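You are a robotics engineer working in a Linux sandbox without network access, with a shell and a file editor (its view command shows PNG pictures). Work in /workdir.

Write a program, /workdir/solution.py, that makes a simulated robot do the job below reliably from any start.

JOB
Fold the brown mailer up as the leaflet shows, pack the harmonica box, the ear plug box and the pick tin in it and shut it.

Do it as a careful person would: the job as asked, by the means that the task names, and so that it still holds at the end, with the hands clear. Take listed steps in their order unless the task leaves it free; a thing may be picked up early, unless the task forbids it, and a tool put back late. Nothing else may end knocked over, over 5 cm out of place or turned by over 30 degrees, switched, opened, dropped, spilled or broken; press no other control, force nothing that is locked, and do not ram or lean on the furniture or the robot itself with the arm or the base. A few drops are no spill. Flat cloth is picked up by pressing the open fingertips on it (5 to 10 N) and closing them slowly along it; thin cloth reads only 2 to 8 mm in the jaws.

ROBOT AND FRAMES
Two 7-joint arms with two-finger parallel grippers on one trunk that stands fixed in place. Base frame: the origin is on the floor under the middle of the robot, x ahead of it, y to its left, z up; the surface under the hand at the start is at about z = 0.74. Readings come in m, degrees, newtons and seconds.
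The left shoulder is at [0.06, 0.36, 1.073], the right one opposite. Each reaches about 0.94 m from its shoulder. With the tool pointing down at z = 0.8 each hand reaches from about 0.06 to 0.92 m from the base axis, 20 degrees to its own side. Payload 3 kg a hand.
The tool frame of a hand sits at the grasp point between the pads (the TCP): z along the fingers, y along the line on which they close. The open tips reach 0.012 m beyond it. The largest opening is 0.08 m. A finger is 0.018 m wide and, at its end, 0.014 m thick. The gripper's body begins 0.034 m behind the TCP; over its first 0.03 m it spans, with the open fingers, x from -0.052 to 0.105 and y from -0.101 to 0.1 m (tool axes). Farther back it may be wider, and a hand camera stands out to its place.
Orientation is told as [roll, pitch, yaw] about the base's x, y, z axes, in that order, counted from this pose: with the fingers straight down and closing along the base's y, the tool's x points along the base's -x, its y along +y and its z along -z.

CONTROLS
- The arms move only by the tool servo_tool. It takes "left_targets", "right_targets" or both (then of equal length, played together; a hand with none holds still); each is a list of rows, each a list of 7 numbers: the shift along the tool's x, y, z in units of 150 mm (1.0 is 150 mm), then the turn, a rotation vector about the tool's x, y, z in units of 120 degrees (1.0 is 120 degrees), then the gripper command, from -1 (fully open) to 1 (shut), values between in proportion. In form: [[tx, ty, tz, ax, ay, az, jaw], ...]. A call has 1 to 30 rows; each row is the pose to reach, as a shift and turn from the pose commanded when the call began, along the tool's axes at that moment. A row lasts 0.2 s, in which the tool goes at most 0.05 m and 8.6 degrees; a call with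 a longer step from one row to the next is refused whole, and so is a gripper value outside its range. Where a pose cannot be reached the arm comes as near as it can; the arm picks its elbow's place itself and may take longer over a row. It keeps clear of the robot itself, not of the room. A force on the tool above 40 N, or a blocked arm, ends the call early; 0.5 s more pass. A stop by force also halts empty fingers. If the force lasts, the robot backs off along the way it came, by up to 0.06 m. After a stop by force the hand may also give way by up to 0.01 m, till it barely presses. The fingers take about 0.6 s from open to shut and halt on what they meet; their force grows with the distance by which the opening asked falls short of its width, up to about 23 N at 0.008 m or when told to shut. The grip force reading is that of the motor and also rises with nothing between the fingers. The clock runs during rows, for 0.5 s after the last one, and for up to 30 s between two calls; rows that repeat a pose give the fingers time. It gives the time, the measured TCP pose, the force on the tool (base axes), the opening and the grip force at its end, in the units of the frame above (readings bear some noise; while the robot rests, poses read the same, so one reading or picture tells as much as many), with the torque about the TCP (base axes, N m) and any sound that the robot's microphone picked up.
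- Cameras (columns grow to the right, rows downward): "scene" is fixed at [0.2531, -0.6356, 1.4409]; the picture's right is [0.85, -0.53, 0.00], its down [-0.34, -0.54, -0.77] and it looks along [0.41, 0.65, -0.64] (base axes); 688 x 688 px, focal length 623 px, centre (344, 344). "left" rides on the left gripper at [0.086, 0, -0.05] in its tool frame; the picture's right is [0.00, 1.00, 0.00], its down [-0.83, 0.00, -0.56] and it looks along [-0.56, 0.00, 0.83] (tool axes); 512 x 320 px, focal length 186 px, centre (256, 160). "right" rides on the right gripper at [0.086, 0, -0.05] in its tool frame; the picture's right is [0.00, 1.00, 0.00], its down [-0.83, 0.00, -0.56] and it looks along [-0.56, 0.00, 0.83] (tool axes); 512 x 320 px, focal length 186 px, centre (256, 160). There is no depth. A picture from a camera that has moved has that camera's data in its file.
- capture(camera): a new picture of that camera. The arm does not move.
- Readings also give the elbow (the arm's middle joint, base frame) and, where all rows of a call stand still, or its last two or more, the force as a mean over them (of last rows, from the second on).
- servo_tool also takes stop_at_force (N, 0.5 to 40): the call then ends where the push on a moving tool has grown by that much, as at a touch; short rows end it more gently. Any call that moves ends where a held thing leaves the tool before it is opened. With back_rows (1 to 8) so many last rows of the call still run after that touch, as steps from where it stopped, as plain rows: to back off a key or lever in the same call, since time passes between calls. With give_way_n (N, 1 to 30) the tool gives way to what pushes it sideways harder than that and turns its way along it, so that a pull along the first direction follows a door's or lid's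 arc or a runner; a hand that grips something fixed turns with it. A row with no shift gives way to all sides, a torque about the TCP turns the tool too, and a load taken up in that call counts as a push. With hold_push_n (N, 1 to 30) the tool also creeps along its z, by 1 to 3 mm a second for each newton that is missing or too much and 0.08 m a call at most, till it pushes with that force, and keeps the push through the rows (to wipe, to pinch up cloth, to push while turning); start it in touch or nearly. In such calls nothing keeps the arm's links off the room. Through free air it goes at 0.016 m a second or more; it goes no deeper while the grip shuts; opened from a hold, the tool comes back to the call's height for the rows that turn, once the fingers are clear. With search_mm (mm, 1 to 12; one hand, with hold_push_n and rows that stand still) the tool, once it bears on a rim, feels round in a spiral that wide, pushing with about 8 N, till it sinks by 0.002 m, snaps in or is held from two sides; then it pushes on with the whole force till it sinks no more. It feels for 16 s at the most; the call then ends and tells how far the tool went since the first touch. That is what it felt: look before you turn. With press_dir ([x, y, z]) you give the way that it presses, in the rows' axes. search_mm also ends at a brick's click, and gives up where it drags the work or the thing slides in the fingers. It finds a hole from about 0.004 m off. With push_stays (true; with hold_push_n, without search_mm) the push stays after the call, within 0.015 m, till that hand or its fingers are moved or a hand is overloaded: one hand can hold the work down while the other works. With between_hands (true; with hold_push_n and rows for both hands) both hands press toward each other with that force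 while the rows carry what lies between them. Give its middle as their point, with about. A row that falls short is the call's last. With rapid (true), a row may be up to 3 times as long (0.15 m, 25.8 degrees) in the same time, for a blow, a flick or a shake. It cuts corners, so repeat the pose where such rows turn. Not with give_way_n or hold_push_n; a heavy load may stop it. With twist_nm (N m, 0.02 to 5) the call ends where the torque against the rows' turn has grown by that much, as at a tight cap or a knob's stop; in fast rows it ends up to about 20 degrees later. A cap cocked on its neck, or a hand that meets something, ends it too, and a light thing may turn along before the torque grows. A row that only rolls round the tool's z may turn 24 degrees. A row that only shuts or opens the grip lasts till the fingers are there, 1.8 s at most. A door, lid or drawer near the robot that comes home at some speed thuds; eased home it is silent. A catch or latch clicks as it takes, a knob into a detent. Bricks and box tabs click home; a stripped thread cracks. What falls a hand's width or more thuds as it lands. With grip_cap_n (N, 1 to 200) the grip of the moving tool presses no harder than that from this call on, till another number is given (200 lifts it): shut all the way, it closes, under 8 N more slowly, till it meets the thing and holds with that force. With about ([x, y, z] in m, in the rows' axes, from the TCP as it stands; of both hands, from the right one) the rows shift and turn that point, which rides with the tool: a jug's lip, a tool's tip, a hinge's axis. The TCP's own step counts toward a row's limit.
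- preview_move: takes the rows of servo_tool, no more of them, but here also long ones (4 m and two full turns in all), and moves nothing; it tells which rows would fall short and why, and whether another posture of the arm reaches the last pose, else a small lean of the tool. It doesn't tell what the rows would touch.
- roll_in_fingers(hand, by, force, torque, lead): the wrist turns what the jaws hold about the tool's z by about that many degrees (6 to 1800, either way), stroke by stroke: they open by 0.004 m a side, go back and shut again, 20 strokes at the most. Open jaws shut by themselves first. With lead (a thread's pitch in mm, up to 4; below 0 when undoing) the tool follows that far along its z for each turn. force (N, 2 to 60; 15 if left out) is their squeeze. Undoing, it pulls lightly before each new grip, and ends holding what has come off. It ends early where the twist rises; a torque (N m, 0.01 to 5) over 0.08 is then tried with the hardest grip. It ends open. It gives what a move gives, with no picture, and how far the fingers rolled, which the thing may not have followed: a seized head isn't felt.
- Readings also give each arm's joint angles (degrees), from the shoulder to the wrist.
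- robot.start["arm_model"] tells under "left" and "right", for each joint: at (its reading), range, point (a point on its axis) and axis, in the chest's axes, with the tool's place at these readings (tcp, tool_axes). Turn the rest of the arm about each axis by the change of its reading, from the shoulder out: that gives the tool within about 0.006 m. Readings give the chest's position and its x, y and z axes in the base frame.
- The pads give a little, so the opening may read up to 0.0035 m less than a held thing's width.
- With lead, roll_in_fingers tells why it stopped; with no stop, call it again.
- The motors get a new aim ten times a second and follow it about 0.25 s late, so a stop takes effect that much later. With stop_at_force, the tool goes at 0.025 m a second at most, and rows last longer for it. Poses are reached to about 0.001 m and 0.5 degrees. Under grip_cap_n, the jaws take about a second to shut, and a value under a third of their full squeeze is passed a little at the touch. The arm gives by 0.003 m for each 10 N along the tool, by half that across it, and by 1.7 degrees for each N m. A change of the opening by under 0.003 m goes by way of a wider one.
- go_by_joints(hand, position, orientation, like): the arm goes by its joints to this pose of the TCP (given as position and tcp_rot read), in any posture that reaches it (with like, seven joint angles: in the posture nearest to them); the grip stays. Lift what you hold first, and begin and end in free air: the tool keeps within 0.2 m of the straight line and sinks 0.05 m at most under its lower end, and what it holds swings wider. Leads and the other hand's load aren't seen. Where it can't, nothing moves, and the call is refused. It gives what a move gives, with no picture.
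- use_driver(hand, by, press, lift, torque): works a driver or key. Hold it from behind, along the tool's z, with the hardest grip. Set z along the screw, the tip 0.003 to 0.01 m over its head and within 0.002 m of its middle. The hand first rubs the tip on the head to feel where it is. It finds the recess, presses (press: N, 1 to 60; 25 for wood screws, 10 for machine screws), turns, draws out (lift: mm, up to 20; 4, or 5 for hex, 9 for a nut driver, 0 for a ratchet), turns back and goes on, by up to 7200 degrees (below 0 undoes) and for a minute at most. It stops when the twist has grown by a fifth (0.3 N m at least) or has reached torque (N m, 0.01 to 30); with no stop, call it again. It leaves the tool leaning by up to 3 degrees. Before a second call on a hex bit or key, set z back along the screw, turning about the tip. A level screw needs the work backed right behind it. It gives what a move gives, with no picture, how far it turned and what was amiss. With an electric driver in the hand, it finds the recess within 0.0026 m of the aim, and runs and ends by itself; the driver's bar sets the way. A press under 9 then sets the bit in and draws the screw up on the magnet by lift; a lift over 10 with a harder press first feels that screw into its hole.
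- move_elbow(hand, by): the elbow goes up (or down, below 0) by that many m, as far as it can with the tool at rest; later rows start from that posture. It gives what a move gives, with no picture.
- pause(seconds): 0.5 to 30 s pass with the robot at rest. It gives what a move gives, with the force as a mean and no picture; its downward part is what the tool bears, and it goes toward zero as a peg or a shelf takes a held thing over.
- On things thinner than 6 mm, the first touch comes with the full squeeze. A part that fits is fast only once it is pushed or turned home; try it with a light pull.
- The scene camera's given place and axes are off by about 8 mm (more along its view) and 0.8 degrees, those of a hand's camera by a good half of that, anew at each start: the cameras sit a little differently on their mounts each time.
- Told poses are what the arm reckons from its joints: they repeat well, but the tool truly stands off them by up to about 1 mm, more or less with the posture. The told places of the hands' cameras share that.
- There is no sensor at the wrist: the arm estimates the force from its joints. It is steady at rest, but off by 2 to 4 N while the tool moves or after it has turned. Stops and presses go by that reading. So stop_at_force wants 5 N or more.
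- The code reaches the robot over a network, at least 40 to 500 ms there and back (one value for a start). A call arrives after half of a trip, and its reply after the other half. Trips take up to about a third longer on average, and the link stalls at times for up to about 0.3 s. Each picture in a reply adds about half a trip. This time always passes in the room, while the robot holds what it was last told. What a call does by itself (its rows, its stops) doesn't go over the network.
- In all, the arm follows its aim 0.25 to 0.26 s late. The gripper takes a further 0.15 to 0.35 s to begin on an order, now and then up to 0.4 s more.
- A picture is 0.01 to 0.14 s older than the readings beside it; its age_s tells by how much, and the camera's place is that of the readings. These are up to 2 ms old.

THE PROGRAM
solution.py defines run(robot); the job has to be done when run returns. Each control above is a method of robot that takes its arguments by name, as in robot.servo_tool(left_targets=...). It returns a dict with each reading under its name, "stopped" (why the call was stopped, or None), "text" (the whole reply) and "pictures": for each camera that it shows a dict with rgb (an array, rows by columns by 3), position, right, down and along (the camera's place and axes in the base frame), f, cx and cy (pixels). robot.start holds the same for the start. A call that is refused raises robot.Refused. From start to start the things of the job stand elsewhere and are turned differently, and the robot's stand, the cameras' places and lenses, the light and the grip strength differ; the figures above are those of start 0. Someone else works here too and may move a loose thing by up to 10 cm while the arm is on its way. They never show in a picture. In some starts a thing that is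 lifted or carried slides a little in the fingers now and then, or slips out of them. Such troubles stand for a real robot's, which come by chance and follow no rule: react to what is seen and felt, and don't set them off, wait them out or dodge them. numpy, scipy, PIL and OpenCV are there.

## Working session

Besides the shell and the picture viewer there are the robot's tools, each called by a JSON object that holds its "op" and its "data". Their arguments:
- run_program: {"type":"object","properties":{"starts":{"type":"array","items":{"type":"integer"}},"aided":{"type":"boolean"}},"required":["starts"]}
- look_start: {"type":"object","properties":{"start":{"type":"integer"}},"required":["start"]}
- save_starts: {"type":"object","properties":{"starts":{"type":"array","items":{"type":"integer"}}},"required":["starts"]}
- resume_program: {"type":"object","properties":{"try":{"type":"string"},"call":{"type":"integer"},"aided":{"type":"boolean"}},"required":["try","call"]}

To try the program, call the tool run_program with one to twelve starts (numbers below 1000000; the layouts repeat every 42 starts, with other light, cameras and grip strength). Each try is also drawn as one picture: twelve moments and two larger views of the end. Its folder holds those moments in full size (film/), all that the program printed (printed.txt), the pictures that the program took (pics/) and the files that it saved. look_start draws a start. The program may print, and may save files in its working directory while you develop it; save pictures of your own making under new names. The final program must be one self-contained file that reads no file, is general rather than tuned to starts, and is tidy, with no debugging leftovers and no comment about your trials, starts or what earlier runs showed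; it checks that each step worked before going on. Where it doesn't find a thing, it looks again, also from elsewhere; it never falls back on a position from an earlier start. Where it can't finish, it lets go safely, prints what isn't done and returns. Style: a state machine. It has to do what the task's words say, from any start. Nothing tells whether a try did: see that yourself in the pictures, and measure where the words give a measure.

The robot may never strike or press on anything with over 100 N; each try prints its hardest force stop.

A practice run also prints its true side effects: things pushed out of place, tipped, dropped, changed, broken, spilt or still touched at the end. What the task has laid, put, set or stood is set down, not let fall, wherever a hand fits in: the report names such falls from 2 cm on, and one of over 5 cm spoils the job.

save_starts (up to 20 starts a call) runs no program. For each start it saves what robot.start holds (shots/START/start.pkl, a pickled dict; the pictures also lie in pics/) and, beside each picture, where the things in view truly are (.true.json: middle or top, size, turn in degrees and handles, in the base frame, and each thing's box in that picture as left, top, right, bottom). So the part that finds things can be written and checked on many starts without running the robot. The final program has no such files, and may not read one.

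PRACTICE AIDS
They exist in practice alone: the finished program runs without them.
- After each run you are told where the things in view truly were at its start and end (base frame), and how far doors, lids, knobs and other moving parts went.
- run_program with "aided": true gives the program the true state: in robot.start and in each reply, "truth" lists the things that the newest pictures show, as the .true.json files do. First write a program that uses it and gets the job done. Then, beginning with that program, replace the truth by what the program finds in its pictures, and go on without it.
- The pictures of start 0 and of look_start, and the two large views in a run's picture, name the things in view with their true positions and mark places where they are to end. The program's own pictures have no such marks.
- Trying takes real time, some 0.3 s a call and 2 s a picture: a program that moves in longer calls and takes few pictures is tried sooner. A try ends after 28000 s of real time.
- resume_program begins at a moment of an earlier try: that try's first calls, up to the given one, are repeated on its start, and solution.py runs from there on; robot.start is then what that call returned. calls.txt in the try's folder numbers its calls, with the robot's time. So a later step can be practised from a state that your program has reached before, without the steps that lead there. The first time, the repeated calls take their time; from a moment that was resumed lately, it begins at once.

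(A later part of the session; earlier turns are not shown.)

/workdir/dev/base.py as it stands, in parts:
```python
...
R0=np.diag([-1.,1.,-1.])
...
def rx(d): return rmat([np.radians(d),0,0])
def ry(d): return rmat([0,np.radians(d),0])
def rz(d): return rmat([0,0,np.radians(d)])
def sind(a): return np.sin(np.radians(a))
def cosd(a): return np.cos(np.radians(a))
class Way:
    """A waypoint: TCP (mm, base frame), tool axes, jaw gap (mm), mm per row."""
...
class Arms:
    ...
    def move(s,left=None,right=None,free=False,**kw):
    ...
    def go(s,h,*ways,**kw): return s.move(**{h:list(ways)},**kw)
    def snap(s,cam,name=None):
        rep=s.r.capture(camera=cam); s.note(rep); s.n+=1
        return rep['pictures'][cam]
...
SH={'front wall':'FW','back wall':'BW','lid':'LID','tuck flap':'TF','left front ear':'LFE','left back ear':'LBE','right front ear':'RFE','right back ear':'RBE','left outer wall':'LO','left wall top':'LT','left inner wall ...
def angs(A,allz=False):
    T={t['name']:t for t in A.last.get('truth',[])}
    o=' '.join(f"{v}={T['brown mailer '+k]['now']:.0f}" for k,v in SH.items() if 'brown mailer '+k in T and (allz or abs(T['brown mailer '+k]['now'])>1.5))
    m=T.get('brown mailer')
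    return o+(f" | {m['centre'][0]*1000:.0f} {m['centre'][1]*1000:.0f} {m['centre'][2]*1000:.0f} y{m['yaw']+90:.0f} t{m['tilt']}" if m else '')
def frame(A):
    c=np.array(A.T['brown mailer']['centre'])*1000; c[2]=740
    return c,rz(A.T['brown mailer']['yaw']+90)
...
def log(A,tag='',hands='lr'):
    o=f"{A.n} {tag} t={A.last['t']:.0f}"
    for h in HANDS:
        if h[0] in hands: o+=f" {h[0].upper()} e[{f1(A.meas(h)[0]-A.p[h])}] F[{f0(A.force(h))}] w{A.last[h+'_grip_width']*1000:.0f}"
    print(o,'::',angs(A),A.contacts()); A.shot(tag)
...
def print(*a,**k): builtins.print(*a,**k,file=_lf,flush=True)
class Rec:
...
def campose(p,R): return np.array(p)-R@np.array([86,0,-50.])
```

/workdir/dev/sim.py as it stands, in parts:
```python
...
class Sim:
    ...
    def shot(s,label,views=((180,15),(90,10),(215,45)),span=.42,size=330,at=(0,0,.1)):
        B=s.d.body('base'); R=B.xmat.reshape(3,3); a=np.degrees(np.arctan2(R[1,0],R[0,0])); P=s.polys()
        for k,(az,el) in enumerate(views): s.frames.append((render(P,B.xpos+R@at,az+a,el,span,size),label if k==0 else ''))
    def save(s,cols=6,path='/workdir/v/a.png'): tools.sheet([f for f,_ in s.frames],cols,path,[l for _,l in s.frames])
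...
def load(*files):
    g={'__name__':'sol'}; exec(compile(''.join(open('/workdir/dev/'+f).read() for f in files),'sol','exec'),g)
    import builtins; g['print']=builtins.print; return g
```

```bash
cd /workdir; cat > dev/e4.py <<'E'
def side(s,lean,cam=1):
    """body along X, leaning outward on side s; cam=1: camera inward/up, -1 outward"""
    return rx(-s*lean)@rz(90*s*cam)@R0
def tips(gap,which=(1,-1)):
    return np.array([(x,f*(gap/2+y),12.) for f in which for x in(-8.7,8.7) for y in(0,13.5)])
class Job:
    def __init__(s,robot):
        s.A=A=Arms(Rec(robot)); s.robot=robot; s.locate()
    def locate(s): s.c,s.M=frame(s.A)
    def ang(s,n): return s.A.T['brown mailer '+{v:k for k,v in SH.items()}[n]]['now']
    def way(s,p,R,at=(0,0,12),gap=None,**k):
        return Way(s.c+s.M@(np.array(p,float)-R@np.array(at,float)),s.M@R,gap,**k)
    def low(s,p,R,gap,**k):
        """tip centre over p[:2], lowest point at p[2]"""
        dz=(tips(gap)@R.T)[:,2].min()-(R@[0,0,12.])[2]
        return s.way((p[0],p[1],p[2]-dz),R,gap=gap,**k)
    def hold(s,h,x,y,R,gap,z=3,depth=6):
        s.A.go(h,s.low((x,y,z+100),R,gap),s.low((x,y,z+8),R,gap,v=25),free=True)
        s.A.go(h,s.low((x,y,z+2),R,gap,v=3),s.low((x,y,z-depth),R,gap,v=1.5)); log(s.A,'hold',h[0])
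    def up(s,h,dz=130):
        A=s.A; A.go(h,Way(A.p[h]+[0,0,10],v=5),Way(A.p[h]+[0,0,dz],v=30),free=True)
    def front(s):
        A=s.A
        A.go('left',s.way((0,45,150),rz(-90)@R0))
        s.hold('left',25,40,ry(10)@rz(-179)@R0,60)
        R=side(-1,15,-1); y=-72; L=lambda x,z,**k:s.low((x-13.5,y,z),R,0,**k)
        A.go('right',L(-133,100),L(-133,9,v=25),free=True)
        A.go('right',L(-133,3,v=3),L(-133,-.3,v=1),L(-120.5,-.3,v=2),*[L(-47-73*cosd(a),73*sind(a),v=4) for a in range(4,33,4)]); log(A,'lift','r')
        A.go('right',L(-130,25,v=6),L(-130,2,v=6),L(-120,2,v=3),*[L(-47-73*cosd(a),73*sind(a)-9,v=6) for a in range(15,66,10)]); log(A,'lift2','r')
        A.go('right',L(-100,50,v=8),L(-100,42,v=8),*[L(-49-60*cosd(a)-1.5*sind(a),1.5+60*sind(a)-1.5*cosd(a),v=9) for a in list(range(60,131,10))+[138]]); log(A,'over','r')
        A.go('right',*[L(-49-60*cosd(a),1.5+60*sind(a),v=12) for a in range(130,50,-15)]); s.up('right'); log(A,'rel','r')
        s.up('left'); A.go('left',s.way((0,200,180),rz(-90)@R0),s.way((0,200,180),R0))
    def ear(s,sd,f):
        """f=-1 front, +1 back"""
        A=s.A; h='left' if sd>0 else 'right'; R=side(sd,62); z=25; xh=f*(49+z/np.tan(np.radians(s.ang('FW' if f<0 else 'BW'))))
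        def P(e,rho,corner,**k):
            return s.way((xh-f*(rho*sind(e)-1.5*cosd(e))+f*corner*13.5,sd*(84.8+rho*cosd(e)+1.5*sind(e)),z),R,at=(8.7,0,12),gap=0,**k)
        A.go(h,s.way((f*80,sd*160,120),R,gap=0),s.way((f*80,sd*150,z),R,at=(8.7,0,12),v=25),P(-15,33,1,v=15),free=True)
        A.go(h,*[P(e,33,1,v=7) for e in (0,20,40,60,80)],P(85,32,-1,v=7)); log(A,'ear90',h[0])
        A.go(h,*[P(e,30,-1,v=6) for e in (100,120,140,155)]); log(A,'ear135',h[0])
        A.go(h,*[P(e,30,-1,v=10) for e in (130,100,60)],s.way((0,sd*160,60),R),s.way((0,sd*200,150),R)); log(A,'rel',h[0])
    def roll(s,sd):
        A=s.A; h='left' if sd>0 else 'right'; x=-20
        L=lambda y,z,**k:s.way((x,sd*y,z),R0,at=(0,-sd*13.5,12),gap=0,**k)
        A.go(h,L(250,100),L(250,9,v=25),free=True)
        A.go(h,L(250,3,v=3),L(250,-.3,v=1),L(237,-.3,v=2),*[L(162+74.5*cosd(a),74.5*sind(a),v=4) for a in range(5,61,5)]); log(A,'lift',h[0])
        A.go(h,L(245,35,v=8),L(245,5,v=8),*[L(162+74.5*cosd(a),74.5*sind(a)-17,v=8) for a in range(20,81,10)],*[L(165+57*cosd(a)+1.5*sind(a),1.5+a/30+57*sind(a)-1.5*cosd(a),v=8) for a in range(90,171,10)],L(108,9,v=4)); log(A,'flat',h[0])
        A.go(h,*[L(165+57*cosd(a),8+57*sind(a),v=15) for a in range(165,50,-15)],L(200,100)); log(A,'rel',h[0])
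        R=side(sd,15,-1); x=0
        L=lambda y,z,**k:s.way((x,sd*y,z),R,at=(-8.7,0,12),gap=0,**k)
        A.go(h,L(190,100),L(190,12,v=25),free=True)
        A.go(h,L(175,5.5,v=3),L(164,5.5,v=2)); log(A,'touch',h[0])
        A.go(h,*[L(88+76*cosd(a)-4*sind(a),1.5+76*sind(a)+4*cosd(a),v=4) for a in range(5,46,5)]); log(A,'lift',h[0])
        A.go(h,L(175,30,v=8),L(175,6,v=8),*[L(88+76*cosd(a),76*sind(a)-15,v=7) for a in range(17,88,10)],L(90,60,v=4)); log(A,'up',h[0])
        A.go(h,*[L(90+60*cosd(a),60*sind(a),v=12) for a in range(75,29,-15)],L(165,35),L(165,130)); log(A,'rel',h[0])
        def G(a,r,lean,gap,**k): return s.way((0,sd*(88.2+r*cosd(a)+1.5*sind(a)),1.5+r*sind(a)-1.5*cosd(a)),rx(-sd*lean)@R0,at=(0,sd*gap/2,12),gap=gap,**k)
        A.go(h,G(45,130,35,80),G(32,80,35,80,v=20),G(32,60,35,80,v=10),free=True)
        A.go(h,*[G(a,58,35,80,v=7) for a in (45,60,75,90)]); log(A,'up2',h[0])
        A.go(h,*[G(90,r,l,g,v=7,rows=2) for r,l,g in ((58,30,70),(55,22,62),(52,14,56),(48,7,50),(42,0,45),(36,0,40))]); log(A,'down',h[0])
        A.go(h,*[G(90,33,0,g,v=7,rows=2) for g in (34,28,22,16,12,10)],Way(gap=0,rows=4)); log(A,'pinch',h[0])
        A.go(h,Way(gap=30,rows=3)); log(A,'open',h[0]); s.up(h)
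def run(robot,shot=None):
    J=Job(robot); A=J.A
    if shot: A.shot=shot
    Rd=ry(30)@R0
    A.move(right=[Way([450,-250,1050],R0,0)],left=[Way(campose(J.c+J.M@[-60,60,170],Rd),Rd)],free=True)
    A.snap('left'); print(angs(A,True))
    J.front(); J.locate()
    J.hold('right',0,-125,side(-1,15,-1),55)
    J.ear(1,-1); J.locate()
    J.roll(1); A.snap('scene'); A.snap('left')
E
cat > dev/ls.py <<'E'
import sys,os; sys.path.insert(0,'/workdir/dev'); os.chdir('/workdir/tmp')
from sim import *
f=sys.argv[1].split(','); kw=eval('dict(%s)'%sys.argv[2]); tags=sys.argv[3].split(',') if len(sys.argv)>3 else []
g=load('base.py',*f); S=Sim(**kw)
try: g['run'](S,lambda t:S.shot(t) if t in tags else None)
finally:
    if S.frames: S.save()
E
time python3 dev/ls.py e4.py start=7 over,ear135,flat,up,up2,down
```

```text
FW=0 BW=-0 LID=0 TF=-0 LFE=0 LBE=0 RFE=-0 RBE=0 LO=0 LT=-0 LI=0 RO=0 RT=-0 RI=0 LW=0 RW=0 | 610 136 741 y-1 t0
5 hold t=10 L e[0.2 -0.0 5.7] F[-2 0 19] w60 ::  | 610 136 741 y-1 t0 base~l.tipp:11 base~l.tipm:8
7 lift t=20 R e[-0.4 -0.0 0.1] F[-3 -0 0] w-2 :: FW=30 | 611 136 741 y-0 t0 base~l.tipp:11 base~l.tipm:8 r.tipp~table:3 r.tipm~table:7 FW~r.tipm:6
8 lift2 t=26 R e[-0.3 0.0 -0.0] F[-2 0 0] w-2 :: FW=64 | 612 135 741 y0 t0 base~l.tipp:11 base~l.tipm:8 FW~r.tipm:7
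9 over t=31 R e[-0.2 -0.2 1.2] F[-1 -0 4] w-2 :: FW=131 | 614 135 741 y1 t0 base~l.tipp:12 base~l.tipm:8 FW~r.tipm:20
11 rel t=35 R e[0.0 0.0 -0.1] F[-0 -0 0] w-2 :: FW=70 | 614 135 741 y2 t0 base~l.tipp:11 base~l.tipm:8 FW~r.tipm:3
15 hold t=46 R e[-0.2 -0.7 5.8] F[-1 1 20] w55 :: FW=65 RFE=-3 RBE=2 LO=-2 RO=2 RW=2 | 616 138 744 y2 t2 base~l.tipp:11 base~l.tipm:8 RFE~r.body:5 RO~r.tipm:11 RO~r.tipp:7
17 ear90 t=54 L e[-0.1 0.3 0.1] F[-0 1 0] w-2 :: FW=69 LFE=90 RFE=-9 | 618 138 741 y2 t0 RFE~r.body:2 RO~r.tipp:9 RO~r.tipm:12 LFE~l.tipm:3
18 ear135 t=55 L e[0.4 2.5 0.6] F[3 9 0] w-2 :: FW=59 LFE=141 RFE=4 | 611 136 741 y4 t0 LFE~l.tipp:9 LFE~l.tipm:1 RFE~r.body:11 RO~r.tipp:10 RO~r.tipm:11
19 rel t=58 L e[0.0 -0.1 -0.0] F[-0 0 0] w-2 :: FW=62 LFE=77 RFE=-6 | 612 137 741 y4 t0 LFE~l.tipp:8 RFE~r.body:10 RO~r.tipp:8 RO~r.tipm:14
22 lift t=70 L e[0.0 0.4 0.9] F[-0 2 3] w-2 :: FW=61 LFE=77 RFE=-7 LT=13 LI=47 | 613 136 741 y4 t0 RFE~r.body:2 RO~r.tipp:9 RO~r.tipm:11 l.tipp~table:4 l.tipm~table:7 LI~l.tipm:9
24 flat t=80 L e[0.2 0.0 1.5] F[2 1 5] w-2 :: FW=53 LFE=75 LT=86 LI=93 | 613 135 741 y4 t0 RFE~r.body:1 LI~l.tipm:10 RO~r.tipp:10 RO~r.tipm:11 LI~l.rootm:6 LFE~l.body:4
25 rel t=82 L e[-0.0 -0.0 -0.1] F[-0 0 0] w-2 :: FW=61 LFE=77 RFE=-7 LT=43 LI=47 | 613 135 741 y4 t0 LFE~l.body:3 LI~l.tipm:2 RO~r.tipp:10 RO~r.tipm:11 RFE~r.body:2
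27 touch t=88 L e[-0.1 0.8 0.7] F[-0 4 2] w-2 :: FW=61 LFE=77 RFE=-7 LT=54 LI=47 | 613 135 741 y4 t0 RFE~r.body:1 RO~r.tipp:9 RO~r.tipm:12 LI~l.tipp:2 LI~l.tipm:3
28 lift t=92 L e[-0.0 0.4 0.4] F[-0 2 1] w-2 :: FW=61 LFE=77 RFE=-7 LO=43 LT=55 LI=49 | 613 135 741 y4 t0 RFE~r.body:1 LI~l.tipp:2 LI~l.tipm:2 RO~r.tipp:9 RO~r.tipm:11 LT~l.tipm:2 LT~l.tipp:1
29 up t=98 L e[-0.0 0.3 0.4] F[-0 2 1] w-2 :: FW=60 LFE=88 RFE=-7 LO=87 LT=44 LI=48 | 613 135 741 y4 t0 RFE~r.body:2 LT~l.tipp:3 LT~l.tipm:3 LI~l.tipp:1 LI~l.tipm:1 RO~r.tipp:9 RO~r.tipm:11 LO~l.tipp:1 LO~l.tipm:2
30 rel t=100 L e[-0.0 -0.0 -0.0] F[-0 0 0] w-2 :: FW=60 LFE=77 RFE=-7 LO=43 LT=44 LI=48 | 613 135 741 y4 t0 RFE~r.body:1 LO~l.tipp:1 LO~l.tipm:1 RO~r.tipp:9 RO~r.tipm:11 LT~l.tipm:0
32 up2 t=107 L e[-0.0 0.3 0.1] F[0 1 0] w80 :: FW=60 LFE=88 RFE=-7 LO=87 LT=44 LI=48 | 613 135 741 y4 t0 RFE~r.body:1 RO~r.tipp:9 RO~r.tipm:11 LI~l.tipm:0 LO~l.tipp:1
33 down t=109 L e[-0.0 0.1 0.5] F[-0 1 2] w40 :: FW=60 LFE=88 RFE=-7 LO=87 LT=71 LI=73 | 613 135 741 y4 t0 RFE~r.body:1 LO~l.tipp:3 RO~r.tipp:9 RO~r.tipm:11 LI~l.tipm:1
NOTE 34 ['sound: click']
34 pinch t=113 L e[0.0 -0.5 0.0] F[0 -3 0] w9 :: FW=60 LFE=89 RFE=-7 LO=89 LT=87 LI=94 | 613 135 742 y4 t0 LFE~LO:4 RFE~r.body:1 LO~l.tipp:25 LI~l.tipm:30 RO~r.tipp:9 RO~r.tipm:11 LFE~LI:14
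35 open t=114 L e[0.0 -0.0 0.0] F[-0 0 -0] w30 :: FW=60 LFE=88 RFE=-6 LO=89 LT=88 LI=91 | 613 135 741 y4 t0 LFE~LO:3 LFE~LI:10 RFE~r.body:1 LO~l.tipp:21 LI~l.tipm:25 RO~r.tipp:9 RO~r.tipm:11
real	0m17.351s
user	0m16.990s
sys	0m0.160s
```

View /workdir/v/a.png

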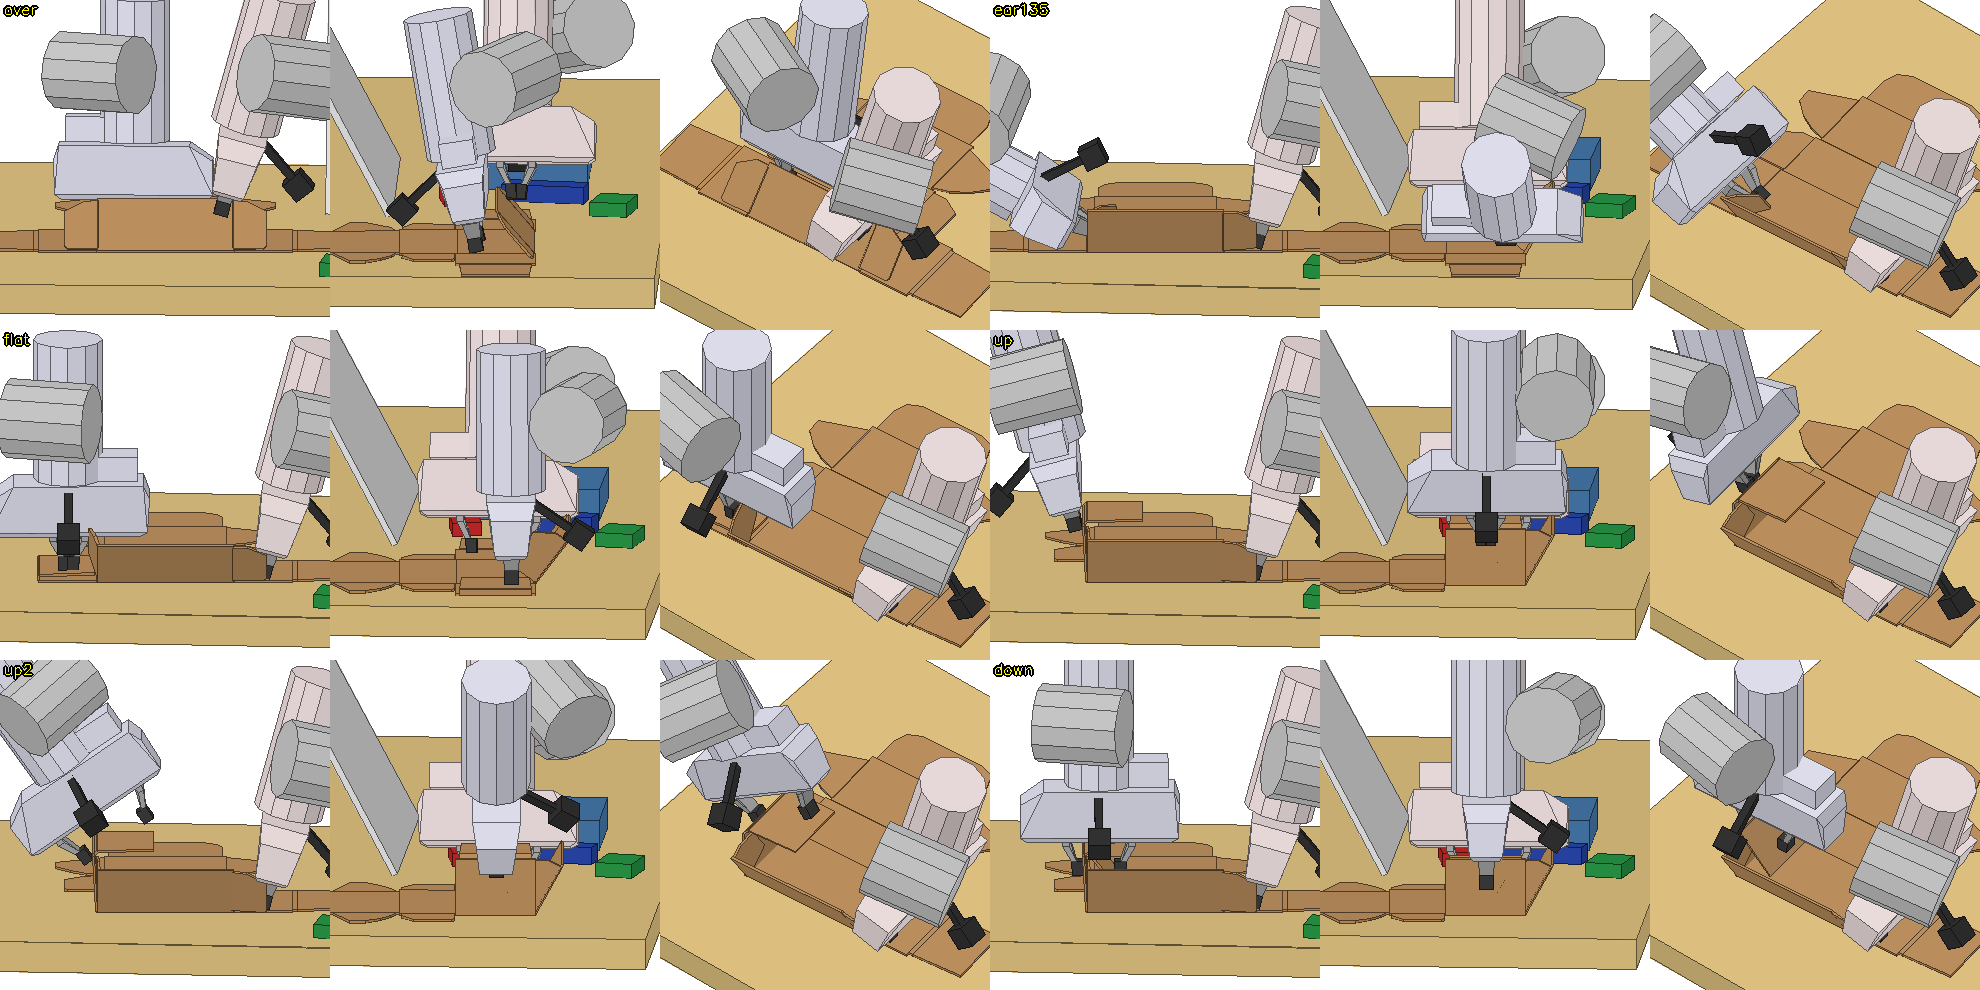

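```bash
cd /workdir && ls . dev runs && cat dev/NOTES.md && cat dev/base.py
```

```text
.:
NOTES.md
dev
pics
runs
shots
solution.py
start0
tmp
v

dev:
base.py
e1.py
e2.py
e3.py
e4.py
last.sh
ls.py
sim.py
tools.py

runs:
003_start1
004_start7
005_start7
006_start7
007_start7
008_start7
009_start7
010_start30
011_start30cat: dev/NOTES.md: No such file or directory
```

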